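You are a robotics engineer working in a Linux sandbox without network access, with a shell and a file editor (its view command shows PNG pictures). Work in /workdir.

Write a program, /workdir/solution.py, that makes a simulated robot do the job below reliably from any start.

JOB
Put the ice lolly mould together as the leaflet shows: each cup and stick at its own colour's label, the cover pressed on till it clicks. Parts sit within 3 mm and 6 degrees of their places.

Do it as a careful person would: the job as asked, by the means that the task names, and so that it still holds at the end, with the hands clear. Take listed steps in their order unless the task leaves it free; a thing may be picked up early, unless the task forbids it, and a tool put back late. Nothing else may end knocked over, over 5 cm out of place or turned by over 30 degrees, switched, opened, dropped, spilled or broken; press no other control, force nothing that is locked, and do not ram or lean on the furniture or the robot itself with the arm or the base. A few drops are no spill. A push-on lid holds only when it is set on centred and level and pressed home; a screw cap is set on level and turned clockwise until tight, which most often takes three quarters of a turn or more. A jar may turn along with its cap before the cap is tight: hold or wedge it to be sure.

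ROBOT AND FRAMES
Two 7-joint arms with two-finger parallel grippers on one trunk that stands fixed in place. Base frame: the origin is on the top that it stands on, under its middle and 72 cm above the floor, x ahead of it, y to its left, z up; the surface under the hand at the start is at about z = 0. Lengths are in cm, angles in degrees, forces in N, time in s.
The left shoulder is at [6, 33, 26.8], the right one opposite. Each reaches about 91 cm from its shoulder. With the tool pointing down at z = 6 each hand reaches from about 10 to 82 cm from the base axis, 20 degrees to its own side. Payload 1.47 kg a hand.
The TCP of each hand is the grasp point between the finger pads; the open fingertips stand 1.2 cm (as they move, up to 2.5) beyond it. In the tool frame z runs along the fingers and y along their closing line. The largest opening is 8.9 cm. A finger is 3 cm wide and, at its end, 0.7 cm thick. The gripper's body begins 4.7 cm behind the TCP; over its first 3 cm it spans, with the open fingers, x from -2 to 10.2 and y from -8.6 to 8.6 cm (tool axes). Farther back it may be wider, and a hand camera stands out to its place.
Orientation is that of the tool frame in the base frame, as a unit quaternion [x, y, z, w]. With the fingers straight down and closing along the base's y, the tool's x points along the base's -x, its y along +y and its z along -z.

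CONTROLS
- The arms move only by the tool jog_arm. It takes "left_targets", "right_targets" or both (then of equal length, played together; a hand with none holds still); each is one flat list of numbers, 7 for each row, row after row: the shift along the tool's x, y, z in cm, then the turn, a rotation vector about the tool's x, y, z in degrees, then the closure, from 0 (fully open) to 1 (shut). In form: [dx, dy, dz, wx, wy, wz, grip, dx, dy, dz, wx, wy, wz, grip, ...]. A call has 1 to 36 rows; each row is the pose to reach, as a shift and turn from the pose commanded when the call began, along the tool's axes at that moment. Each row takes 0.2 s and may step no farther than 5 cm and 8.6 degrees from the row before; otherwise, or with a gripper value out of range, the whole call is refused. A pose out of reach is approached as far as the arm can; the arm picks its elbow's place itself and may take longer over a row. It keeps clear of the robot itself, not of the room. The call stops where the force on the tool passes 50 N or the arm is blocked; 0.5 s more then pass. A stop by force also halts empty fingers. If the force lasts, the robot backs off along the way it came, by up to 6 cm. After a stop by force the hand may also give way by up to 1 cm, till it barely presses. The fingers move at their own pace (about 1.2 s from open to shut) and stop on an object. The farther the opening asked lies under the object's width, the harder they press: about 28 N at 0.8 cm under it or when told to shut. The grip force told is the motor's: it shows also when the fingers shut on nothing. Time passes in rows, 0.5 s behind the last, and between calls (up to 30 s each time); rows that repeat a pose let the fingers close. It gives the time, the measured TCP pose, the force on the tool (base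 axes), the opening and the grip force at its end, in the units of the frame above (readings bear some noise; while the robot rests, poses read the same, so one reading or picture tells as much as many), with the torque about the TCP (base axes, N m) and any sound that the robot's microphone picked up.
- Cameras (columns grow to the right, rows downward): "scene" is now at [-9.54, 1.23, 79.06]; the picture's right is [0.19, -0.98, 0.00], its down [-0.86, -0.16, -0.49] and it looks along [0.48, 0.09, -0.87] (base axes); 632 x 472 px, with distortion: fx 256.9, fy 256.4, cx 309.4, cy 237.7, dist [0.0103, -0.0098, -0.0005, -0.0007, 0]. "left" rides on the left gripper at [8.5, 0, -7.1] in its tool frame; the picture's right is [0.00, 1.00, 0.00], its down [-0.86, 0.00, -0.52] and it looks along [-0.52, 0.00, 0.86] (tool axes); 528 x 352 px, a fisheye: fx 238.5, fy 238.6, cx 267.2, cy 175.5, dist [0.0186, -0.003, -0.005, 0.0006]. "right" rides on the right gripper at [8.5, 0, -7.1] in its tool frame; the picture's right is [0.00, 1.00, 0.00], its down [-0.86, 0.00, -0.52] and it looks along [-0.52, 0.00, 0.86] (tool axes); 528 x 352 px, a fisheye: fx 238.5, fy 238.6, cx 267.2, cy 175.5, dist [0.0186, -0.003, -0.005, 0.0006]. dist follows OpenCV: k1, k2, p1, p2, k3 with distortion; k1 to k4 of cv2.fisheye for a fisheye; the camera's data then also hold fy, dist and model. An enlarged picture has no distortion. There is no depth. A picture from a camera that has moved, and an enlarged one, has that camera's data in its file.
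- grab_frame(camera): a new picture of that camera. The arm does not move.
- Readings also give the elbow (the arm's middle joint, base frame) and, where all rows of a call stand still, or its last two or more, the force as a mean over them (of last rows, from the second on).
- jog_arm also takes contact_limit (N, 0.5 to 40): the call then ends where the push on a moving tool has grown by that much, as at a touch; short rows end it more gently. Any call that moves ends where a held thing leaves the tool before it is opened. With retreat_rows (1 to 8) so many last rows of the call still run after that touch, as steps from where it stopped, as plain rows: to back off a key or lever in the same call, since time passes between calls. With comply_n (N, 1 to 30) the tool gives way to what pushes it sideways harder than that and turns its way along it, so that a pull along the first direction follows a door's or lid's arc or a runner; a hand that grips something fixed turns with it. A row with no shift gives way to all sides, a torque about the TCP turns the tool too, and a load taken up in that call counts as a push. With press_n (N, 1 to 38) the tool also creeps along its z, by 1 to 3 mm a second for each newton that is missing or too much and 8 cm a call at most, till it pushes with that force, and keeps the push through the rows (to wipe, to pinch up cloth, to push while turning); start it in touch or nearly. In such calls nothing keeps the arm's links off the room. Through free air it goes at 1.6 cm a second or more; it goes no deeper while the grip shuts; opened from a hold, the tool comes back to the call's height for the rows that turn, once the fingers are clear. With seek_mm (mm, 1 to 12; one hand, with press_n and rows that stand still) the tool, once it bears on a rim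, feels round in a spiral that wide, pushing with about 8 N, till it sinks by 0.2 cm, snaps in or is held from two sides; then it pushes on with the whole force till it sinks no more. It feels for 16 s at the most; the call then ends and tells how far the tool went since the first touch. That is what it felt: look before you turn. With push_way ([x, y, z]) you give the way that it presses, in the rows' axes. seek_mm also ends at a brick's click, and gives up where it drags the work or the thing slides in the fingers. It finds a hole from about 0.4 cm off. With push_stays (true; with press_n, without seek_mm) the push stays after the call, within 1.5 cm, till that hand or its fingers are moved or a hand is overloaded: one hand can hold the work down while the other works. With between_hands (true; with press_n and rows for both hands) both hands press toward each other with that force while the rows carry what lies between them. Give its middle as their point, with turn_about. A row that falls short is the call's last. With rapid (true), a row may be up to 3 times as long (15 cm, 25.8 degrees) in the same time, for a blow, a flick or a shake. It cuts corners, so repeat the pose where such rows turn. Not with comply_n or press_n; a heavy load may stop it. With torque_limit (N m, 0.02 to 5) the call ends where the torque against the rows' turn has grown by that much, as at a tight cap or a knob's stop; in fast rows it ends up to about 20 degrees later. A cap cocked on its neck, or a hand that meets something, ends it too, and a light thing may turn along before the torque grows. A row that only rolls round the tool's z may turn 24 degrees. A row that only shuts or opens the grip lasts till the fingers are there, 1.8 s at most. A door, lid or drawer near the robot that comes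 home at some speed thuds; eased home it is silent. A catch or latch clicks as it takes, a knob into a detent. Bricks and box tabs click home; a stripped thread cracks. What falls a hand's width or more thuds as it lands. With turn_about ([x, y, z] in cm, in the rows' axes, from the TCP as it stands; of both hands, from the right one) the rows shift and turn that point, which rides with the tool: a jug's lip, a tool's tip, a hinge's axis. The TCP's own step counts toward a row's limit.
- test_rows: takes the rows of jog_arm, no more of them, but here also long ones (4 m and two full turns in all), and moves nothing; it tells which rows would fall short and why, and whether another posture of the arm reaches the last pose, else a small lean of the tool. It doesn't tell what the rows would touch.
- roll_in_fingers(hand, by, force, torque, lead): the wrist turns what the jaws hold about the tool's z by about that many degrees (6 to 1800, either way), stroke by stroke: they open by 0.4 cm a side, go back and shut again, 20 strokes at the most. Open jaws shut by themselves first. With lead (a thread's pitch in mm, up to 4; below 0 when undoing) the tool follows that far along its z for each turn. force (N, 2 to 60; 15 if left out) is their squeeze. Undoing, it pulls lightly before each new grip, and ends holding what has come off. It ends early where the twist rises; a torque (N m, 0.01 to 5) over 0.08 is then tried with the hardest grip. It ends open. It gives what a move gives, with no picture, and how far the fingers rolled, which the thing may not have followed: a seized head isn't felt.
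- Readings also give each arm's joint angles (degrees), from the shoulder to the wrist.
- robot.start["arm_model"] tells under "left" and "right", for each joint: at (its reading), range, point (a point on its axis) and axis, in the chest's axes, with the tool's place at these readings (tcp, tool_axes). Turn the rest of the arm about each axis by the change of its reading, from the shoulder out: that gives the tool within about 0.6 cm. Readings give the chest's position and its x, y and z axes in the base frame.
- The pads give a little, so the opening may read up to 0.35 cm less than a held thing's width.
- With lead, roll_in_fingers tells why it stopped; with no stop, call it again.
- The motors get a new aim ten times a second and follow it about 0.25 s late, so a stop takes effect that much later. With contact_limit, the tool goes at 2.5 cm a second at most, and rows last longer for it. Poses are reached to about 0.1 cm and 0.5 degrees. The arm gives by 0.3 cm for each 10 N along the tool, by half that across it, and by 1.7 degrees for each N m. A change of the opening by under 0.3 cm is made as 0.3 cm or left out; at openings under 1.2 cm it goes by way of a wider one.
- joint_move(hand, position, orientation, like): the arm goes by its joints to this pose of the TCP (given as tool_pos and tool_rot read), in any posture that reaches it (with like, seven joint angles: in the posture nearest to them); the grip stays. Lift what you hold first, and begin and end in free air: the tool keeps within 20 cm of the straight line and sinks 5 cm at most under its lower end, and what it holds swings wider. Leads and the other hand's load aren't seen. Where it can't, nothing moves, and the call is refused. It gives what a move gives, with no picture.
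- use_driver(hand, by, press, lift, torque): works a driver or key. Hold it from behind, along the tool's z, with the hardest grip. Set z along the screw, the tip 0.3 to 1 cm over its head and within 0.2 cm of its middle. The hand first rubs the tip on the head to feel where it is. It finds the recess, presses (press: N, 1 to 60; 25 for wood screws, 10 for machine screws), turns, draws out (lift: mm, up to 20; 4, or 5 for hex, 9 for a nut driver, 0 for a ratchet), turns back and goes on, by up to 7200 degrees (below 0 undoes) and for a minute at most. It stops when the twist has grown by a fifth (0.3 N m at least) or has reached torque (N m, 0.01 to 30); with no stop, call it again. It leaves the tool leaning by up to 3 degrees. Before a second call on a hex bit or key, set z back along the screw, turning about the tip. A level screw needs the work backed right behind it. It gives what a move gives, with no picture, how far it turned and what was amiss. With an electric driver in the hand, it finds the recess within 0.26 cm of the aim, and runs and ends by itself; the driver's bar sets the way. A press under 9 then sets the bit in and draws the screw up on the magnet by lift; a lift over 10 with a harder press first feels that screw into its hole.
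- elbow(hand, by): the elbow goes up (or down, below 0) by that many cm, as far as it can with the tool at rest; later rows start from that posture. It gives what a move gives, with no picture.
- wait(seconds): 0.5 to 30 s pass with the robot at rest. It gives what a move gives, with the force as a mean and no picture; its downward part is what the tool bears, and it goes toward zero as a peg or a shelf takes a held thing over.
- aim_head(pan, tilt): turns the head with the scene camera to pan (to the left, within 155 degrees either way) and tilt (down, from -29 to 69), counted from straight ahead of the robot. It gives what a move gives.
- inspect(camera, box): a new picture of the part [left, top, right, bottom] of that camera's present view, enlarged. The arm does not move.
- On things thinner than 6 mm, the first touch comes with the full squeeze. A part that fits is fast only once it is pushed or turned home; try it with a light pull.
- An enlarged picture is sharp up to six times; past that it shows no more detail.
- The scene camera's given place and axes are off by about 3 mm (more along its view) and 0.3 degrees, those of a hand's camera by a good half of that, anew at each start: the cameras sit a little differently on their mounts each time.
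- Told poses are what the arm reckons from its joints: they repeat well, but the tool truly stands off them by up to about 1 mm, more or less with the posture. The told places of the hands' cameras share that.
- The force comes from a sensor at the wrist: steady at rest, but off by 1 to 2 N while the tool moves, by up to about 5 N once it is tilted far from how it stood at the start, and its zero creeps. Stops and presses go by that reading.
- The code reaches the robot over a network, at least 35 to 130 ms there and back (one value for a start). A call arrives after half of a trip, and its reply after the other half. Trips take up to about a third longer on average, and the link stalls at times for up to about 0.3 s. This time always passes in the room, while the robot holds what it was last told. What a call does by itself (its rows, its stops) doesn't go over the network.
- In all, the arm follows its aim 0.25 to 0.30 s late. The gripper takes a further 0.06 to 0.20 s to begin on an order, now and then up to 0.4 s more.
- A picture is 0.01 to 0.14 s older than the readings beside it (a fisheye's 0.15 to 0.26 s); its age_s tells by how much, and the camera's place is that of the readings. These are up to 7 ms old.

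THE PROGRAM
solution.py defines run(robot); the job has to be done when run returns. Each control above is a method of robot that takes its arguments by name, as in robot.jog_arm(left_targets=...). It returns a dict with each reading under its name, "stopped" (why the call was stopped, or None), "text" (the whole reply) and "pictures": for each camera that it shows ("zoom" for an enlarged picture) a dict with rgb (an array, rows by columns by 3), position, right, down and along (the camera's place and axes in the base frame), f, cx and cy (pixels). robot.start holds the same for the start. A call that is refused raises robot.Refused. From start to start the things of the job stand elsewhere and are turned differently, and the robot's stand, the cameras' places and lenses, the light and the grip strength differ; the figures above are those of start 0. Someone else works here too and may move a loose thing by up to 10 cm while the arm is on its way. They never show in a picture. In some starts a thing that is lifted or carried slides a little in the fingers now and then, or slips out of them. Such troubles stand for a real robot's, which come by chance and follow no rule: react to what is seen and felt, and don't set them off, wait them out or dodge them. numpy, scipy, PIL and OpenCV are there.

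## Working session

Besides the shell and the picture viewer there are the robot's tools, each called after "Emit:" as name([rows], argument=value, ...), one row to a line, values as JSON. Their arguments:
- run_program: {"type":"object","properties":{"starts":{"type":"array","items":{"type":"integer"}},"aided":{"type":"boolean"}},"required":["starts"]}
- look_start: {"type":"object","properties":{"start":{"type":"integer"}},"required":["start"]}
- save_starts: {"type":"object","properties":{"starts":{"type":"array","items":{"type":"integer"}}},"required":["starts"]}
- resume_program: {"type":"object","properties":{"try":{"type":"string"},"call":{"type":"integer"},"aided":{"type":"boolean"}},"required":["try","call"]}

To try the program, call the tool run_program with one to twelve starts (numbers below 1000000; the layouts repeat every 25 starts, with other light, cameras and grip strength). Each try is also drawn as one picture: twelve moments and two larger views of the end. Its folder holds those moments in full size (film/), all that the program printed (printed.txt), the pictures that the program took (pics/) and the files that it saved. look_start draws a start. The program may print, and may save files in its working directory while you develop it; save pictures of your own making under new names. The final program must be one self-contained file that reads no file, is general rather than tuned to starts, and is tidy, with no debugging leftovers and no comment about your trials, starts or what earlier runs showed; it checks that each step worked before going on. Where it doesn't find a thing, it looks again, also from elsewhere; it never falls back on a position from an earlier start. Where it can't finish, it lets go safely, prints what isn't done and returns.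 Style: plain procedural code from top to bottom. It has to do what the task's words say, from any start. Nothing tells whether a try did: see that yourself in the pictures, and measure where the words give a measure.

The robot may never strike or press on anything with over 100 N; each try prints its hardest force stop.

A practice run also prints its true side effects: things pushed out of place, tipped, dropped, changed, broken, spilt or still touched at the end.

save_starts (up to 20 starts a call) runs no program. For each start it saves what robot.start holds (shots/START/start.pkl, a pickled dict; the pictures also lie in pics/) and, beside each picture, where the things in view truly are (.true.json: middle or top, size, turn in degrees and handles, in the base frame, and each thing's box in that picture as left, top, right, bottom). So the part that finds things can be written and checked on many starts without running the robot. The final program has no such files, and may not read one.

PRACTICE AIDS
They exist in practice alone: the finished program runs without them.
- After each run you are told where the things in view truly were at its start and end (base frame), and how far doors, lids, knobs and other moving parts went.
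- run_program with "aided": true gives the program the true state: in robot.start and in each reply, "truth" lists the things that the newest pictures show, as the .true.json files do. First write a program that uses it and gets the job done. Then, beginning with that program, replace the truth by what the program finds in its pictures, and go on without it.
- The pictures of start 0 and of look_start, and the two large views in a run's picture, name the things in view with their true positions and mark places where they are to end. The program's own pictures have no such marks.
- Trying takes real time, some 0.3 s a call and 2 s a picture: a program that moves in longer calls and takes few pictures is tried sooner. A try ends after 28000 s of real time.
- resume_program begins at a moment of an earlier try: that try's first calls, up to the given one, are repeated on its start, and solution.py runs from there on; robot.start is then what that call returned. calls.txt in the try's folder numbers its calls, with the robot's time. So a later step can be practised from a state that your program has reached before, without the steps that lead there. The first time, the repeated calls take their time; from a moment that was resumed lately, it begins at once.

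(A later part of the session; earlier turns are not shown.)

```bash
cd /workdir && cat src/p1_shapes.py src/p4_arms.py
```

```text
"""Puts the ice lolly mould together: cups into the rack, cover on, sticks in.

Lengths are in cm and angles in degrees. A pose is a 4 x 4 matrix in the base frame.
"""
import contextlib
import itertools

import cv2
import numpy as np
from scipy.spatial import ConvexHull
from scipy.spatial.distance import cdist
from scipy.spatial.transform import Rotation

# ---------------------------------------------------------------- poses

UP = np.array([0.0, 0.0, 1.0])


def shift(x=0.0, y=0.0, z=0.0):
    pose = np.eye(4)
    pose[:3, 3] = x, y, z
    return pose


def turn(x=0.0, y=0.0, z=0.0):
    """The pose that turns by this rotation vector."""
    pose = np.eye(4)
    pose[:3, :3] = Rotation.from_rotvec([x, y, z], degrees=True).as_matrix()
    return pose


def inverse(pose):
    return np.linalg.inv(pose)


def carry(pose, points):
    return np.asarray(points, float) @ pose[:3, :3].T + pose[:3, 3]


def turn_of(pose):
    return Rotation.from_matrix(pose[:3, :3]).as_rotvec(degrees=True)


def apart(a, b):
    """The distance and the angle between two poses."""
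    step = inverse(a) @ b
    return np.linalg.norm(step[:3, 3]), np.linalg.norm(turn_of(step))


def unit(vectors):
    return vectors / (np.linalg.norm(vectors, axis=-1, keepdims=True) + 1e-12)


def heading(vector):
    return np.degrees(np.arctan2(vector[1], vector[0]))


def slope(vector):
    """The angle between a unit vector and the vertical."""
    return np.degrees(np.arccos(np.clip(vector[2], -1, 1)))


def on_table(x, y, yaw):
    return shift(x, y) @ turn(z=yaw)


# ---------------------------------------------------------------- shapes of the parts


def ring(half_x, half_y, radius, z, x=0.0, y=0.0):
    """The corners of a level rounded rectangle, anticlockwise."""
    corners = []
    for quarter, (sx, sy) in enumerate(((1, 1), (-1, 1), (-1, -1), (1, -1))):
        for angle in np.radians(90 * quarter + np.array([0, 30, 60, 90] if radius else [0])):
            corners.append([x + sx * (half_x - radius) + radius * np.cos(angle),
                            y + sy * (half_y - radius) + radius * np.sin(angle), z])
    return np.array(corners)


def solid(*rings):
    """A convex body, as its corners and its bounding planes."""
    points = np.vstack(rings)
    return {'points': points, 'planes': np.unique(ConvexHull(points).equations.round(4), axis=0)}


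def slab(half_x, half_y, radius, low, high, x=0.0, y=0.0, bevel=0.0):
    levels = ((low, bevel), (low + bevel, 0), (high - bevel, 0), (high, bevel))
    return solid(*[ring(half_x - b, half_y - b, max(radius - b, 0), z, x, y) for z, b in levels])


def corners_of(shape):
    return np.vstack([body['points'] for body in shape['solids']])


def middle_of(shape):
    return (corners_of(shape).min(0) + corners_of(shape).max(0)) / 2


def block(half_x, half_y, low, high, x=0.0, y=0.0):
    """A box that the arms keep clear of: its centre and its half sizes."""
    return shift(x, y, (low + high) / 2), np.array([half_x, half_y, (high - low) / 2])


COLOURS = ('yellow', 'purple', 'green', 'orange')
PARTS = [colour + ' cup' for colour in COLOURS] + ['cover'] + [colour + ' stick' for colour in COLOURS]
HOLES = (-6.9, -2.3, 2.3, 6.9)
PINS = (-10.4, 10.4)
RACK_TOP, STAND_TOP = 7.0, 5.8
COVER_FOOT, COVER_TOP = 1.45, 1.95
CUP_RIM, CUP_TOP = 6.2, 7.6
BLADE, GUARD_TOP, STICK_TOP = 5.2, 5.6, 9.2
LABEL_Y, LABEL_Z = 3.62, 6.15
TABLE_SIZE = (80.0, 120.0)

# solids: convex pieces; loops: rims in flat faces, anticlockwise as seen from outside; blocks: boxes to keep clear of.
SHAPES = {
    'rack': {
        'solids': [slab(12.0, 3.6, 0.6, 6.5, RACK_TOP, bevel=0.05), slab(12.0, 4.8, 0.9, 0, 0.4, bevel=0.05)]
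        + [slab(0.25, 3.4, 0, 0.4, 6.5, x=x) for x in (-11.55, 11.55)]
        + [slab(0.4, 0.4, 0.39, RACK_TOP - 0.2, 9.4, x=x, bevel=0.15) for x in PINS],
        'loops': [ring(11.97, 3.57, 0.6, RACK_TOP)] + [ring(1.43, 2.53, 0, RACK_TOP, x=x) for x in HOLES],
        'blocks': [block(12.0, 3.7, 5.4, RACK_TOP), block(12.0, 4.8, 0, 0.4)]
        + [block(0.4, 3.5, 0, RACK_TOP, x=x) for x in (-11.55, 11.55)]
        + [block(0.4, 0.4, RACK_TOP, 9.4, x=x) for x in PINS]},
    'cover': {
        'solids': [slab(11.7, 2.8, 0.6, COVER_FOOT, COVER_TOP, bevel=0.05)]
        + [slab(1.1, 2.4, 0.4, 0, COVER_FOOT, x=x) for x in PINS],
        'loops': [ring(11.65, 2.75, 0.55, COVER_TOP)] + [ring(0.38, 0.88, 0, COVER_TOP, x=x) for x in HOLES]
        + [ring(0.23, 0.73, 0, COVER_TOP - 0.15, x=x) for x in HOLES]
        + [ring(0.6, 0.6, 0.59, COVER_TOP, x=x) for x in PINS]
        + [ring(0.23, 0.73, 0, COVER_FOOT, x=x)[::-1] for x in HOLES]
        + [ring(*size, 0, x=x)[::-1] for x in PINS for size in ((1.1, 2.4, 0.4), (0.5, 0.5, 0.49))],
        'blocks': [block(11.7, 2.8, COVER_FOOT, COVER_TOP)] + [block(1.1, 2.4, 0, COVER_FOOT, x=x) for x in PINS]},
    'cup': {
        'solids': [slab(1.66, 2.76, 0.3, CUP_RIM, CUP_TOP, bevel=0.05),
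                   solid(ring(1.16, 2.12, 0.3, 0), ring(1.32, 2.4, 0.3, CUP_RIM))],
        'loops': [ring(1.1, 2.2, 0.3, CUP_TOP)],
        'blocks': [block(1.65, 2.75, CUP_RIM, CUP_TOP), block(1.25, 2.3, 0, CUP_RIM)]},
    'stick': {
        'solids': [slab(1.4, 2.4, 0.8, BLADE, GUARD_TOP, bevel=0.05),
                   solid(ring(0.5, 1.1, 0.4, GUARD_TOP), ring(0.5, 1.1, 0.4, STICK_TOP - 0.2),
                         ring(0.3, 0.9, 0.2, STICK_TOP)),
                   slab(0.15, 0.65, 0, 0.5, BLADE), solid(ring(0.15, 0.35, 0, 0), ring(0.15, 0.65, 0, 0.5))],
        'loops': [],
        'blocks': [block(1.4, 2.4, BLADE, GUARD_TOP), block(0.5, 1.1, GUARD_TOP, STICK_TOP),
                   block(0.15, 0.65, 0, BLADE)]},
    'stand': {
        'solids': [slab(10.45, 2.7, 0, 4.3, STAND_TOP)] + [slab(0.6, 4.0, 0, 0, 4.1, x=x) for x in (-9.95, 9.95)],
        'loops': [ring(0.22, 0.75, 0, STAND_TOP, x=x) for x in (-7.5, -2.5, 2.5, 7.5)],
        'blocks': [block(10.5, 2.8, 4.0, STAND_TOP)] + [block(0.6, 4.0, 0, 4.1, x=x) for x in (-9.95, 9.95)]},
    'leaflet': {
        'solids': [solid(ring(21.0, 0.05, 0, 0, y=-9.5), ring(21.0, 0.05, 0, 26.5, y=5.3))],
        'loops': [],
        'blocks': [(shift(0, -2.1, 13.25) @ turn(x=-29.2) @ shift(y=2), np.array([21.0, 2.2, 15.4])),
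                   block(21.0, 4.5, 0, 26.5, y=6.5), block(21.0, 6.0, 0, 10.0, y=3.0)]},
}
# What shows of the rack with its cover on, and of a stick in a slot.
COVERED_RACK = {
    'solids': SHAPES['rack']['solids'] + [solid(body['points'] + RACK_TOP * UP) for body in SHAPES['cover']['solids']],
    'loops': [loop + RACK_TOP * UP for loop in SHAPES['cover']['loops']] + SHAPES['rack']['loops'][:1]}
SLOTTED_STICK = {'solids': SHAPES['stick']['solids'][:2], 'loops': []}
LABEL = {'solids': [slab(1.8, 0.1, 0, LABEL_Z - 0.6, LABEL_Z + 0.6, y=y) for y in (-LABEL_Y, LABEL_Y)], 'loops': []}

# ---------------------------------------------------------------- shape of a hand

OPEN = 8.9


def tip_reach(opening):
    """How far the fingertips stand beyond the TCP; they swing on links 5.5 cm long."""
    return np.sqrt(5.5 ** 2 - ((opening - 1.8) / 2) ** 2) - 3.0


def finger_shape(opening):
    """Both fingers in the tool frame: the plates, then the ribs on their backs."""
    tip, upright = tip_reach(opening), turn(x=90)
    layers = ((1.59, 2.1, 0.4, 0.2, 0.69, 2.1), (1.51, 2.0, 0.4, 0.0, 0.2, 2.11), (0.8, 2.6, 0.6, 0.7, 1.45, 3.4))
    return {'loops': [], 'solids': [
        solid(*[carry(upright, ring(hx, hz, radius, side * (opening / 2 + depth), y=tip - back))
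                for depth in (inner, outer)])
        for hx, hz, radius, inner, outer, back in layers for side in (-1, 1)]}


def hand_shape(opening):
    """All of a hand that its own camera has to look past: the fingers, their links and the palm."""
    tip, gap = tip_reach(opening), opening / 2
    arms = [solid(ring(1.3, 1.2, 0, tip - 3.0, y=side * (gap + 1.3)), ring(1.3, 1.8, 0, tip - 6, y=side * (gap + 2.4)),
                  ring(1.3, 2.5, 0, -7, y=side * (gap / 2 + 3))) for side in (-1, 1)]
    return {'loops': [], 'solids': finger_shape(opening)['solids'] + arms + [solid(ring(2.3, 5, 0, -4.7), ring(3.7, 4, 0, -15))]}

# ---------------------------------------------------------------- what is known

HANDS = ('left', 'right')
rig = {}      # the robot, the model of each arm, the table and the closure last asked of each hand
now = {}      # the newest readings
things = {}   # the pose of each thing that has been found and is not held, by name
places = {}   # where each part belongs, in the rack's frame
mounted = []  # the parts that have been put there
loads = {}    # for a hand that holds a part: the part's name and its pose in the tool frame
lost = set()  # the things that are no longer where they were last seen
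askew = set()  # the parts that do not rest flat on the table
misses = []   # the poses of the tool at which a grip has failed
sounds = []   # what the microphone has picked up


class Setback(Exception):
    """A step has not worked."""


class Blocked(Setback):
    """An arm cannot go where it should, and has stayed where it was."""


def kind_of(name):
    return name.split()[-1]


def colour_of(name):
    return name.split()[0] if ' ' in name else None


def other(hand):
    return HANDS[hand == 'left']


def tool(hand):
    pose = shift(*now[hand + '_tool_pos'])
    pose[:3, :3] = Rotation.from_quat(now[hand + '_tool_rot']).as_matrix()
    return pose


def joints(hand):
    return np.array(now[hand + '_joint angles'], float)


def width(hand):
    return now[hand + '_grip_width']


# ---------------------------------------------------------------- the arms and the room they need

# The right arm as rods (link, from, to, radius), measured from the shoulder with the joints at FOLDED.
# The left arm is its mirror image.
FOLDED = np.array([0, 0, 0, 180, 0, 0, 0.0])
RODS = ((0, (0, -1.5, 0), (0, 5, 0), 5.0), (1, (0, 8.5, 0), (0, 8.5, 9), 5.0), (1, (0, 8.5, 9), (0, 0, 15), 5.0),
        (2, (0, 0, 15), (0, 0, 23), 4.7), (2, (5.2, 2, 29.3), (5.2, -7.5, 29.3), 4.6),
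        (3, (5.2, -8, 29.3), (13, -8, 19), 4.5), (3, (13, -8, 19), (13, 2, 17), 4.5),
        (4, (13, 0, 17), (13, 0, 7), 4.5), (4, (13, -4.5, 4), (13, -4.5, -5), 3.9),
        (5, (13, 1.5, -5), (20.6, 0, -3.5), 4.1), (5, (20.6, 0, -3.5), (20.6, 0, -13), 4.1))
MAST = (((0, 0, 1), (0, 0, 3), 6.5), ((-9, 0, 9), (5.5, 0, 9), 3.6), ((-1, 0, 11), (-16, 0, 72), 3.8),
        ((-16, 0, 76), (-11, 0, 80), 8.0))
ARM_ROOM, HAND_ROOM, WAY_ROOM = 1.5, 0.5, 1.2
WRIST_FOLD = 146.0  # if the wrist folds farther, the hand's camera may touch the forearm
LOOSE_TOP = 10.0  # nothing that may be moved about stands higher
# The walls stand this far off the table; the side wall gives way to a barred window behind its jamb.
WALL, JAMB, BARS = 0.0, -61.0, 7.0


def beads(start, end, radius):
    """A rod as a row of spheres: x, y, z and radius."""
    count = 2 + int(np.linalg.norm(np.subtract(end, start)) / radius)
    return np.linspace([*start, radius], [*end, radius], count)


def hand_spheres(opening):
    tip, gap = tip_reach(opening), opening / 2
    finger = [(x, gap + 0.35, tip - back, 0.35) for x in (-1.25, 0, 1.25) for back in (0.35, 1.5, 2.7, 3.85)]
    finger += [(0, gap + 0.8, tip - 1.5, 0.65), (0, gap + 0.8, tip - 2.7, 0.65), (0, gap + 1.3, tip - 4.4, 1.4)]
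    side = [(0, gap + 2.8, tip - 6.3, 1.5), (0, gap / 2 + 3.6, -6.8, 1.7), (0, 1.7, -6.8, 2.6), (0, 1.3, -10, 3.2)]
    middle = [(0, 0, -13, 4.0), (-3.8, 0, -9.8, 2.4), (9.5, 0, -8, 2.4), (6, 0, -10.5, 1.5)]
    half = np.vstack([finger, np.add(side, [0, 0, 0, HAND_ROOM])])
    return np.vstack([half, half * [1, -1, 1, 1], np.add(middle, [0, 0, 0, HAND_ROOM])])


def links(arm, angles):
    """For each row of joint angles, the poses of the seven links and of the tool."""
    pose, poses = np.eye(4), []
    for j in range(7):
        step = np.tile(np.eye(4), (len(angles), 1, 1))
        turns = np.outer(angles[:, j] - arm['at'][j], arm['axis'][j])
        step[:, :3, :3] = Rotation.from_rotvec(turns, degrees=True).as_matrix()
        step[:, :3, 3] = arm['point'][j] - step[:, :3, :3] @ arm['point'][j]
        pose = pose @ step
        poses.append(pose)
    return np.stack(poses + [pose @ arm['tool']], 1)


def model_arm(hand):
    model, chest = now['arm_model'][hand], shift(*now['chest position'])
    chest[:3, :3] = np.transpose(now['chest axes'])
    axes = np.array(model['axis']) @ chest[:3, :3].T
    arm = {'at': np.array(model['at']), 'range': np.array(model['range']), 'point': carry(chest, model['point']),
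           'axis': axes / np.linalg.norm(axes, axis=1, keepdims=True), 'tool': tool(hand),
           'side': np.sign(axes[0, 2]), 'link': [], 'spheres': []}
    arm['range'][5, 1] = WRIST_FOLD
    folded = inverse(links(arm, FOLDED[None])[0]) @ shift(*arm['point'][0])
    for link, start, end, radius in RODS:
        for sphere in beads(start, end, radius + ARM_ROOM):
            arm['link'].append(link)
            arm['spheres'].append([*carry(folded[link], sphere[:3] * [1, arm['side'], 1]), sphere[3]])
    return arm


def spheres(hand, angles, opening, load=None):
    """For each row of joint angles, the centres of spheres that fill the arm and its load; their radii and links."""
    arm, local = rig[hand], [hand_spheres(opening)]
    for centre, half in SHAPES[kind_of(load[0])]['blocks'] if load else ():
        corners = list(itertools.product(*[np.linspace(-h, h, 2 + int(h / 1.5)) for h in half]))
        local.append(np.column_stack([carry(load[1] @ centre, corners), np.zeros(len(corners))]))
    local = np.vstack([arm['spheres']] + local)
    link = np.array(arm['link'] + [7] * (len(local) - len(arm['link'])))
    poses = links(arm, angles)[:, link]
    return np.einsum('nsij,sj->nsi', poses[..., :3, :3], local[:, :3]) + poses[..., :3, 3], local[:, 3], link


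def gaps_to(points, names):
    """How far points are from the nearest of these things."""
    gaps = np.full(points.shape[:-1], np.inf)
    for name in names:
        for centre, half in SHAPES[kind_of(name)]['blocks']:
            beyond = np.abs(carry(inverse(things[name] @ centre), points)) - half
            gaps = np.minimum(gaps, np.linalg.norm(np.maximum(beyond, 0), axis=-1) + np.minimum(beyond.max(-1), 0))
    return gaps


def clearance(hand, angles, opening, load=None, target=None, mate=None, floor=0.0):
    """For each row of joint angles, the room that is left round the arm, and round the hand with its load.

    The thing named `target` does not count. `mate` holds the postures of the other arm, if not its present one.
    """
    centres, radii, link = spheres(hand, angles, opening, load)
    x, y, z = np.moveaxis(carry(inverse(rig['table']), centres), -1, 0)
    gaps = np.min([z - floor, WALL - x, y + BARS, np.hypot(np.maximum(JAMB - x, 0), np.maximum(y + WALL, 0))], 0)
    low = z - radii < 33
    gaps[low] = np.minimum(gaps[low], gaps_to(centres[low], things.keys() - {target}))
    fixed = [beads(*carry(turn(z=now['head pan, tilt'][0]), rod[:2]), rod[2]) for rod in MAST]
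    for shoulder in (rig[side]['point'][0] for side in HANDS):
        fixed += [beads(shoulder * [1, 1, 0], shoulder, 6.2), [[*shoulder[:2], 0, 7.5], [*shoulder, 7.5]]]
    for posture in [joints(other(hand))] if mate is None else mate:
        balls, sizes, _ = spheres(other(hand), posture[None], width(other(hand)), loads.get(other(hand)))
        fixed.append(np.column_stack([balls[0], sizes]))
    fixed = np.vstack(fixed)
    for k in np.flatnonzero(link >= 1):
        others = fixed if link[k] >= 3 else fixed[np.linalg.norm(fixed[:, :2] - rig[hand]['point'][0, :2], axis=1) > 1]
        gaps[:, k] = np.minimum(gaps[:, k], (cdist(centres[:, k], others[:, :3]) - others[:, 3]).min(1))
    upper, lower = link <= 2, link >= 5
    between = np.linalg.norm(centres[:, lower, None] - centres[:, None, upper], axis=-1) - radii[upper] + ARM_ROOM
    gaps[:, lower] = np.minimum(gaps[:, lower], between.min(2))
    gaps -= radii
    return gaps[:, link < 7].min(1), gaps[:, link == 7].min(1)


def solve(arm, angles, goals, rounds):
    """Leads each row of joint angles to its goal for the tool; also tells which got there within their ranges."""
    for _ in range(rounds):
        poses = links(arm, angles)
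        tips = poses[:, 7, :3, 3]
        twist = Rotation.from_matrix(goals[:, :3, :3] @ poses[:, 7, :3, :3].transpose(0, 2, 1)).as_rotvec()
        error = np.hstack([(goals[:, :3, 3] - tips) / 30, twist])
        axes = np.einsum('njab,jb->nja', poses[:, :7, :3, :3], arm['axis'])
        points = np.einsum('njab,jb->nja', poses[:, :7, :3, :3], arm['point']) + poses[:, :7, :3, 3]
        rates = np.concatenate([np.cross(axes, tips[:, None] - points) / 30, axes], 2)
        step = (rates @ np.linalg.solve(rates.transpose(0, 2, 1) @ rates + 1e-3 * np.eye(6), error[..., None]))[..., 0]
        angles = angles + np.degrees(step / np.maximum(1, np.abs(step).max(1, keepdims=True) / 0.5))
        angles[:, 6] = (angles[:, 6] + 180) % 360 - 180
    margin = np.array([8, 4, 8, 2, 8, 6, 10])
    inside = ((angles > arm['range'][:, 0] + margin) & (angles < arm['range'][:, 1] - margin)).all(1)
    return angles, inside & (angles[:, 3] > 38) & (np.abs(error).max(1) < 1e-3)


def rate_ways(hand, ways, opening, load=None, target=None, mate=None, tries=30):
    """Finds postures for each way, which is a row of tool poses to be passed in straight lines.

    Gives the cost of each way (infinite where it is blocked or out of reach) and the joint angles at its poses.
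    Where a way leads down, the load is meant to touch and does not count. After setbacks chance has a part in
    the costs, so that a new attempt goes about it differently.
    """
    arm, ways, random = rig[hand], np.array(ways), rig['random']
    goals = np.repeat(ways, tries, 0)
    wrists = goals[:, 0, :3, 3] - 20 * goals[:, 0, :3, 2] - arm['point'][0]
    seeds = np.tile([0, -10, 0, 120, 0, 70, 0.0], (len(goals), 1))
    seeds[2::6, 3:6], seeds[5::6, 3:6] = (150, 160, -60), (150, -160, -60)
    wild = np.tile(np.linspace(0, 1.4, tries), len(ways))[:, None]
    swivel = 45 * wild * random.normal(size=(len(goals), 1))
    seeds += swivel * [1, 0, -1, 0, 0, 0, 0] + wild * random.normal(size=seeds.shape) * [15, 20, 15, 10, 30, 15, 90]
    seeds[:, 0] += arm['side'] * heading(wrists.T)
    seeds[1::tries] = joints(hand)
    angles, good = solve(arm, seeds, goals[:, 0], 25)
    costs = (np.abs(angles - joints(hand)) @ [2, 2, 2, 1, 1, 1, 0.5] + np.abs(angles) @ [0, 0, 1, 0, 2, 0, 0]) / 100
    rows, room = np.flatnonzero(good), np.full(len(goals), 4.0)
    postures = np.repeat(angles[:, None], ways.shape[1], 1)
    for k in range(ways.shape[1]):
        if len(rows):
            before = postures[rows, max(k - 1, 0)]
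            postures[rows, k], good = solve(arm, before, goals[rows, k], 6)
            aloft = ways[0, k, 2, 3] > ways[0, 0, 2, 3] - 1
            arm_room, hand_room = clearance(hand, postures[rows, k], opening, load if aloft else None, target, mate)
            room[rows] = np.minimum(room[rows], np.minimum(arm_room, 2 * hand_room + 1))
            rows = rows[good & (np.abs(postures[rows, k] - before).max(1) < 45) & (arm_room > 0) & (hand_room > 0.05)]
    costs = np.where(np.isin(np.arange(len(goals)), rows), costs + 4 - room, np.inf).reshape(len(ways), tries)
    costs += 1.5 * rig['setbacks'] * (random.uniform(size=costs.shape) + 2 * random.uniform(size=(len(ways), 1)))
    return costs.min(1), postures[costs.argmin(1) + tries * np.arange(len(ways))]


def is_free(hand, goal, target):
    """Whether there is room for the hand at a pose that it is to reach in a straight line."""
    angles, _ = solve(rig[hand], joints(hand)[None], goal[None], 12)
    return min(clearance(hand, angles, width(hand), None, target))[0] > -0.3


def line(start, end, count=4):
    """Poses from one to another, for poses that are turned alike."""
    return list(np.linspace(start, end, count))


def route(hand, goal):
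    """Postures between which the joints can move in straight lines from the present one to `goal`; a load stays low."""
    limits, random, ends = (rig[hand]['range'] + [10, -10]).T, rig['random'], np.array([joints(hand), goal])
    ceiling = 45 + 8 * rig['setbacks'] if hand in loads else np.inf

    def room(angles):
        return np.min([*clearance(hand, angles, width(hand), loads.get(hand), floor=LOOSE_TOP),
                       ceiling - links(rig[hand], angles)[:, 7, 2, 3]], 0)

    def free_part(a, b):
        angles = np.linspace(a, b, 2 + int(np.abs(b - a) @ [1, 1, 0.7, 0.7, 0.4, 0.4, 0.2] / 2.5))
        needed = np.minimum((end_room - 0.1 + 0.03 * cdist(angles, ends)).min(1), WAY_ROOM)
        for k in range(0, len(angles), 25):
            free = room(angles[k:k + 25]) >= needed[k:k + 25]
            if not free.all():
                return angles[max(k + np.argmin(free) - 3, 0)], False
        return b, True

    end_room, trees = room(ends), [[end] for end in ends[:, None]]
    for attempt in range(400):
        aim = ends[1]
        if attempt:
            aim = ends[0] + random.uniform(size=7 if attempt % 3 == 0 else 1) * (ends[1] - ends[0])
            aim = np.clip(aim + random.uniform(3, min(10 + attempt, 60)) * random.normal(size=7), *limits)
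        for tree in trees[::-1 if attempt % 2 else 1]:
            branch = min(tree, key=lambda branch: np.linalg.norm(branch[-1] - aim))
            aim, arrived = free_part(branch[-1], aim)
            tree.append(np.vstack([branch, aim]))
        if arrived:
            rest, stops = list(trees[0][-1][1:]) + list(trees[1][-1][-2::-1]), [ends[0]]
            while rest:
                k = next((k for k in range(len(rest) - 1, 0, -1) if free_part(stops[-1], rest[k])[1]), 0)
                stops, rest = stops + [rest[k]], rest[k + 1:]
            return stops
    raise Blocked(f'the {hand} arm finds no free way')


# ---------------------------------------------------------------- moving


def call(control, **arguments):
    try:
        reply = getattr(rig['robot'], control)(**arguments)
    except rig['robot'].Refused as refusal:
        raise Blocked(f'{control} was refused: {refusal}') from None
    now.update(reply)
    sounds.extend(line for line in reply['text'].splitlines() if line.startswith('heard'))
    return reply


def is_holding(hand, across):
    return max(across - 0.45, across / 2) < width(hand)


def check_loads():
    for hand, (name, pose) in list(loads.items()):
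        if not is_holding(hand, rig[hand]['holding']):
            del loads[hand]
            things[name] = shift(*(tool(hand) @ pose)[:2, 3])
            lost.add(name)
            raise Setback(f'the {name} has slipped out of the fingers')


def swing(hand, angles, halvings=2):
    """Moves the joints straight to a posture; in two halves, if the whole is refused."""
    pose = links(rig[hand], angles[None])[0, 7]
    try:
        reply = call('joint_move', hand=hand, position=pose[:3, 3].tolist(), like=angles.tolist(),
                     orientation=Rotation.from_matrix(pose[:3, :3]).as_quat().tolist())
    except Blocked:
        if not halvings:
            raise
        for part_way in ((joints(hand) + angles) / 2, angles):
            swing(hand, part_way, halvings - 1)
        return
    rig[hand]['aim'] = tool(hand) if reply['stopped'] else pose
    check_loads()
    if reply['stopped'] or apart(tool(hand), pose)[0] > 1:
        raise Setback(f'the {hand} arm was stopped on its way: {reply["stopped"]}')


def travel(hand, goal):
    stops = route(hand, goal)
    for start, end in zip(stops, stops[1:]):
        count = 1 + int((np.abs(end - start) / [45, 45, 45, 45, 40, 35, 180]).max())
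        for angles in np.linspace(start, end, count + 1)[1:]:
            swing(hand, angles)


def slide(hand, goal, pace=2.0, **limits):
    """Moves the tool in a straight line, by `pace` for each row."""
    step = inverse(rig[hand]['aim']) @ goal
    move = np.r_[step[:3, 3], turn_of(step)]
    count = min(1 + int(max(np.linalg.norm(move[:3]) / pace, np.linalg.norm(move[3:]) / 5)), 36)
    rows = [[*move * (k + 1) / count, rig[hand]['closure']] for k in range(count)]
    reply = call('jog_arm', **{hand + '_targets': np.ravel(rows).tolist()}, **limits)
    rig[hand]['aim'] = tool(hand) if reply['stopped'] or apart(tool(hand), goal)[0] > 0.5 else goal
    check_loads()
    return reply


def set_opening(hand, opening):
    rig[hand]['closure'] = float(np.clip(1 - opening / OPEN, 0, 1))
    call('jog_arm', **{hand + '_targets': [0, 0, 0, 0, 0, 0, rig[hand]['closure']] * 2})


def rise(hand, height=14.0):
    """Lifts a hand straight up until its fingertips and what it holds are at least this high."""
    centres, radii, link = spheres(hand, joints(hand)[None], width(hand), loads.get(hand))
    lacking = height - (centres[0, :, 2] - radii)[link == 7].min()
    if lacking > 0.5:
        slide(hand, shift(z=lacking) @ tool(hand))


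def park(hand, mate=()):
    """Raises an arm on its own side, where it hides nothing and leaves room for these postures of the other."""
    options = np.array([[pan, lean, 0, 45 + lean, 0, 135, roll] for pan in range(-140, 141, 10)
                        for lean in (-15, 0) for roll in (np.clip(joints(hand)[6], -150, 150), -90, 0, 90)], float)
    costs = 1 + np.abs(options - joints(hand)).sum(1) / 100
    if tool(hand)[2, 3] > 55:
        options, costs = np.vstack([joints(hand), options]), np.r_[0, costs]
    room = np.minimum(*clearance(hand, options, width(hand), loads.get(hand), mate=[joints(other(hand)), *mate]))
    best = options[np.argmin(costs + np.abs(options[:, 0] + 25) / 30 - 4 * np.minimum(room, 2.5))]
    if np.abs(best - joints(hand)).max() > 12:
        rise(hand)
        travel(hand, best)


def park_empty_hands():
    """Parks the lower hand first, as it may be in the other's way."""
    for hand in sorted(HANDS, key=lambda hand: tool(hand)[2, 3]):
        if hand not in loads:
            with contextlib.suppress(Blocked):
                park(hand)


def best_way(hand, ways, opening, load=None, target=None, mate=None):
    """Of several ways, the cheapest: its cost, its number and the joint angles at its poses."""
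    costs, postures = rate_ways(hand, ways, opening, load, target, mate)
    best = int(np.argmin(costs))
    return costs[best], best, postures[best]


def start_way(hand, ways, opening, target=None, extra=0.0):
    """Parks the other arm and goes to the start of the best of these ways; gives its number, or None."""
    for mate in ([], None):
        costs, postures = rate_ways(hand, ways, opening, loads.get(hand), target, mate)
        best = int(np.argmin(costs + extra))
        if not np.isfinite(costs[best]):
            return None
        if mate is not None and other(hand) not in loads:
            with contextlib.suppress(Blocked):
                park(other(hand), postures[best])
    travel(hand, postures[best, 0])
    return best
```

```bash
cd /workdir && cat src/p5_looking.py
```

```text
# ---------------------------------------------------------------- looking

DOWN = turn(x=180)
SURE = 0.55  # a thing is taken as seen when this share of its edges is found


def calibrate(hand):
    """How far a hand's camera is off its told place, from where it sees the fingers."""
    fingers, share = fit(rig['lenses'][hand], finger_shape(width(hand)), tool(hand), tool(hand),
                         [0.3, 0.3, 0.3, 0.02, 0.02, 0.02], 'dark', reach=0.5)
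    return (inverse(tool(hand)) @ fingers)[:3, 3] * (share > 0.25)


def take_picture(camera, centre=None, radius=0.0):
    """A new picture; with `centre`, an enlarged one of what lies within `radius` of it."""
    if centre is None:
        picture = dict(call('grab_frame', camera=camera)['pictures'][camera])
    else:
        lens = rig['lenses'][camera]
        if camera in HANDS:
            centre = carry(rig[camera]['tool'] @ inverse(tool(camera)), centre)
        size = np.array(lens['rgb'].shape[1::-1])
        half = min(lens['f'] * np.arctan2(radius, np.linalg.norm(centre - lens['position'])), size.min() / 2)
        half = half * (size / size.min() if camera == 'scene' else 1)
        middle = np.clip(project(lens, centre), half, size - half)
        box = np.r_[middle - half, middle + half].round().astype(int).tolist()
        picture = dict(call('inspect', camera=camera, box=box)['pictures']['zoom'])
    if camera in HANDS:
        picture['position'] = picture['position'] - tool(camera)[:3, :3] @ rig[camera]['offset']
    return balanced(picture, rig['gains'][camera])


def close_up(camera, name, pose):
    """An enlarged picture of a thing that is at this pose."""
    shape = SHAPES[kind_of(name)]
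    return take_picture(camera, carry(pose, middle_of(shape)), np.linalg.norm(np.ptp(corners_of(shape), axis=0)) / 2)


def shape_of(name, pose):
    if name == 'rack' and 'cover' in mounted:
        return COVERED_RACK
    if kind_of(name) == 'stick' and slope(pose[:3, 2]) < 30:
        return SLOTTED_STICK
    return SHAPES[kind_of(name)]


def low_hands():
    return [(hand_shape(width(hand)), tool(hand)) for hand in HANDS if tool(hand)[2, 3] < 55]


def screens(name, pose):
    """The shapes and poses of all that may hide a thing which is at this pose."""
    poses = {other_name: other_pose for other_name, other_pose in things.items() if other_name != name}
    if name == 'rack':
        poses.update({part: pose @ places[part] for part in mounted})
        if 'cover' in mounted:
            del poses['cover']
    poses.update({part: tool(hand) @ held for hand, (part, held) in loads.items() if part != name})
    return [(SHAPES[kind_of(part)], at) for part, at in poses.items() if apart(at, pose)[0] < 30] + low_hands()


def nearest_way_round(pose, like):
    """The parts look the same after half a turn about their own z."""
    return min(pose, pose @ turn(z=180), key=lambda option: apart(option, like)[1])


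def note(name, pose):
    things[name] = pose
    if name == 'rack':
        things.update({part: pose @ places[part] for part in mounted})


def refit(picture, name, pose, reach, freely=False):
    """Fits a thing to its edges. Unless it lies askew, it may only slide and turn about the vertical."""
    shape = shape_of(name, pose)
    spread = [0.7, 0.7, 0.7, 8, 8, 8] if freely or name in askew else [3, 3, 0.1, 0.15, 0.15, 20]
    return fit(picture, shape, pose, shift(*carry(pose, middle_of(shape))), spread, colour_of(name),
               screens(name, pose), reach)


def likeliest(fits):
    return max(fits, key=lambda result: result[1], default=(None, 0.0))


def measure(picture, name):
    """Measures exactly where a thing is, in an enlarged picture."""
    pose, share = likeliest(refit(picture, name, things[name], reach) for reach in (0.5, 1.0))
    if share < SURE:
        raise Setback(f'the {name} has been moved')
    note(name, pose)


def lookalikes(name):
    """The shapes and poses of all that may be mistaken for a thing: drawings, labels, and things of its colour."""
    names = ['leaflet'] + ['rack', 'wood stand'] * (name == 'cover')
    names += [part for part in PARTS if colour_of(name) and colour_of(part) == colour_of(name)]
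    found = [(SHAPES[kind_of(part)], things[part]) for part in names if part != name and part in things.keys() - lost]
    if name in places and colour_of(name):
        found.append((LABEL, things['rack'] @ shift(places[name][0, 3])))
    return found


def is_in_view(picture, name, pose):
    corners = carry(pose, corners_of(shape_of(name, pose)))
    return (in_frame(picture, project(picture, corners)).mean() > 0.7
            and screened(picture['position'], corners, screens(name, pose)).mean() < 0.55)


def is_plausible(picture, name, pose):
    """Whether a thing at this pose would be on the table and in good view, with no lookalike in its place."""
    middle = carry(pose, middle_of(shape_of(name, pose)))
    x, y, _ = carry(inverse(rig['table']), middle)
    return (-TABLE_SIZE[0] < x < 0 < y < TABLE_SIZE[1] and is_in_view(picture, name, pose)
            and not screened(picture['position'], middle[None], lookalikes(name), -1.0)[0])


def locate(picture, name):
    """Seeks a thing all over a picture. Gives its likeliest pose and the share of its edges that show there."""
    if kind_of(name) in OUTLINES:
        starts = [pose for _, pose in large_guesses(picture, kind_of(name))[:4]]
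        starts += [pose @ resting('cover', DOWN) for pose in starts if name == 'cover']
    else:
        starts = []
        for options in small_guesses(picture, colour_of(name)):
            least = max(0.3, options[0][0] - 0.12)
            starts += [pose for overlap, kind, pose in options if kind == kind_of(name) and overlap > least][:4]
    starts = [pose for pose in starts if is_plausible(picture, name, pose)]
    if name in lost:
        starts += [things['rack'] @ place for part, place in places.items()
                   if kind_of(part) == kind_of(name) and part not in mounted]
    if name in things:
        starts = [things[name]] * (name not in lost) + [nearest_way_round(pose, things[name]) for pose in starts]
    return likeliest(refit(picture, name, pose, 1.0) for pose in starts)


def patch_view(picture, name, last):
    """Where a picture shows a part's colour: the eye, rays, weights and free lengths that `askew_guesses` takes.

    Much else is as pale as the cover, so that is sought only round the spot where it last was.
    """
    chances = ramp(np.linalg.norm(GRID - last[:2], axis=-1), 25 if name == 'cover' else 1e3, 0) ** 3
    found = patch_rays(picture, colour_of(name) or 'pale', lookalikes(name) + low_hands(), chances, rig['random'])
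    if not found:
        return None
    eye, (rays, weights) = picture['position'], found
    lengths = free_lengths(eye, rays, screens(name, shift(*spot_of(eye, rays))))
    return eye, rays, weights, np.where(weights > 0, np.inf, np.minimum(lengths, eye[2] / -rays[:, 2]))


def spot_of(eye, rays, *_):
    return eye - rays.mean(0) * (eye[2] - 4) / rays[:, 2].mean()


def locate_askew(picture, name, views):
    """Seeks a part that may lie anyhow, from its patches in several views, and fits it in the newest picture."""
    fits = [(score, *refit(picture, name, pose, 0.6, True))
            for score, pose in askew_guesses(kind_of(name), views, rig['random'])[:8]
            if score > 0.5 and is_in_view(picture, name, pose)]
    return max(fits, key=lambda result: 2 * result[0] + result[2], default=(0.0, None, 0.0))[1:]


def sight(picture, name):
    """Finds a thing anew where it should show, and tells whether it still is about where it was."""
    pose, share = locate(picture, name)
    if share < SURE:
        lost.add(name)
        raise Setback(f'the {name} is not where it was')
    distance, angle = apart(pose, things[name])
    note(name, pose)
    return distance < 2.5 and angle < 20


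def loose_things():
    return [name for name in ['rack', 'wood stand', *PARTS] if name not in mounted + [held for held, _ in loads.values()]]


def look_round(picture, name):
    """Notes where the things near one are, and those not found so far, as far as the picture shows them well."""
    for neighbour in loose_things():
        known = things.get(neighbour)
        if known is None or neighbour != name and apart(known, things[name])[0] < 22:
            pose, share = locate(picture, neighbour)
            if share > 0.68 and (known is None or apart(pose, known)[0] < 14):
                note(neighbour, pose)


def go_and_look(poses, hands):
    """Brings the hand that gets there most easily to one of these poses; gives that hand, if there is one."""
    ways = [[pose] for pose in poses]
    for hand in sorted(hands, key=lambda hand: best_way(hand, ways, width(hand), loads.get(hand), mate=[])[0]):
        if start_way(hand, ways, width(hand)) is not None:
            return hand
    return None


def recognise(name, pictures):
    """Notes where a thing rests, if one of the pictures shows that; gives the share of its edges that were found."""
    if name in lost:
        askew.discard(name)
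    pose, share = likeliest(locate(picture, name) for picture in pictures)
    if share > SURE:
        note(name, pose)
        lost.discard(name)
    return share


def survey(needed):
    """Looks over the table for all loose things, and then from nearer till the needed one is made out well."""
    park_empty_hands()
    last = things[needed][:3, 3] * [1, 1, 0] if needed in things else np.array([35.0, 0, 0])
    pictures = [take_picture('scene', carry(rig['table'], [-40, y, 3]), 32) for y in (25, 55, 85)]
    shares = {name: recognise(name, pictures) for name in loose_things()}
    if shares[needed] > (0.8 + 0.03 * rig['setbacks'] if needed in PARTS else SURE) and not misses:
        return
    views = [view for view in (patch_view(picture, needed, last) for picture in pictures) if view][:1]
    spots = [carry(rig['table'], [x, y, 0]) for x in (-28, -52) for y in (18, 42, 66, 90)]
    spots = sorted([last] + spots, key=lambda spot: np.linalg.norm(spot - last))
    for look in range(12):
        spot = spot_of(*views[-1]) if views and look % 4 < 3 else spots.pop(0) if spots else last
        spot = spot[:2] + rig['random'].uniform(-6, 6, 2) * (look > 0)
        hand = go_and_look([shift(*spot, 26) @ turn(z=yaw) @ DOWN for yaw in range(0, 360, 45)], list(loads) or HANDS)
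        if hand:
            picture = take_picture(hand)
            share, view = recognise(needed, [picture]), patch_view(picture, needed, last)
            views += [view] if view else []
            if view and len(views) > 1:
                pose, askew_share = locate_askew(picture, needed, views[-3:])
                if askew_share > max(share + 0.08, 0.7):
                    things[needed], share = pose, askew_share
                    askew.add(needed)
                    lost.discard(needed)
            if share > 0.7:
                return
    if needed in lost or needed not in things:
        raise Setback(f'the {needed} is nowhere to be seen')


def read_labels(picture):
    """Notes where each part belongs, if the picture shows the four labels."""
    rack = things['rack']
    side = np.sign(carry(inverse(rack), picture['position'])[1])
    spots = carry(rack, [[(hole + x, side * LABEL_Y, LABEL_Z + z) for x in np.linspace(-1.4, 1.4, 9)
                          for z in (-0.3, 0, 0.3)] for hole in HOLES])
    pixels = project(picture, spots)
    hidden = screened(picture['position'], spots.reshape(-1, 3), screens('rack', rack)).reshape(len(HOLES), -1)
    shown = in_frame(picture, pixels) & ~hidden
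    matches = {colour: (read(tint(picture, colour), pixels) * shown).mean(1) for colour in COLOURS}
    order = max(itertools.permutations(COLOURS), key=lambda order: sum(matches[c][k] for k, c in enumerate(order)))
    own = sorted(matches[colour][k] for k, colour in enumerate(order))
    if own[1] > 0.2 and sum(own) > 0.8 * np.sum(list(matches.values())):
        places['cover'] = shift(z=RACK_TOP)
        for colour, hole in zip(order, HOLES):
            places[colour + ' cup'] = shift(hole, 0, RACK_TOP - CUP_RIM)
            places[colour + ' stick'] = shift(hole, 0, RACK_TOP + COVER_TOP - BLADE)


def find_places():
    """The labels are on one long side of the rack: tries the head's camera, then a hand's from either side."""
    picture = close_up('scene', 'rack', things['rack'])
    read_labels(picture)
    near = np.sign(carry(inverse(things['rack']), picture['position'])[1])
    for side in (-near, near):
        if not places:
            poses = [things['rack'] @ shift(y=side * LABEL_Y) @ turn(z=90 * side + yaw) @ shift(out, 0, 20) @ DOWN
                     for yaw in (-20, 0, 20) for out in rig['random'].uniform([0, 3], [3, 6])]
            hand = go_and_look(poses, HANDS)
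            if hand:
                sight(take_picture(hand), 'rack')
                read_labels(close_up(hand, 'rack', things['rack']))
    if not places:
        raise Setback('the labels cannot be read')
```

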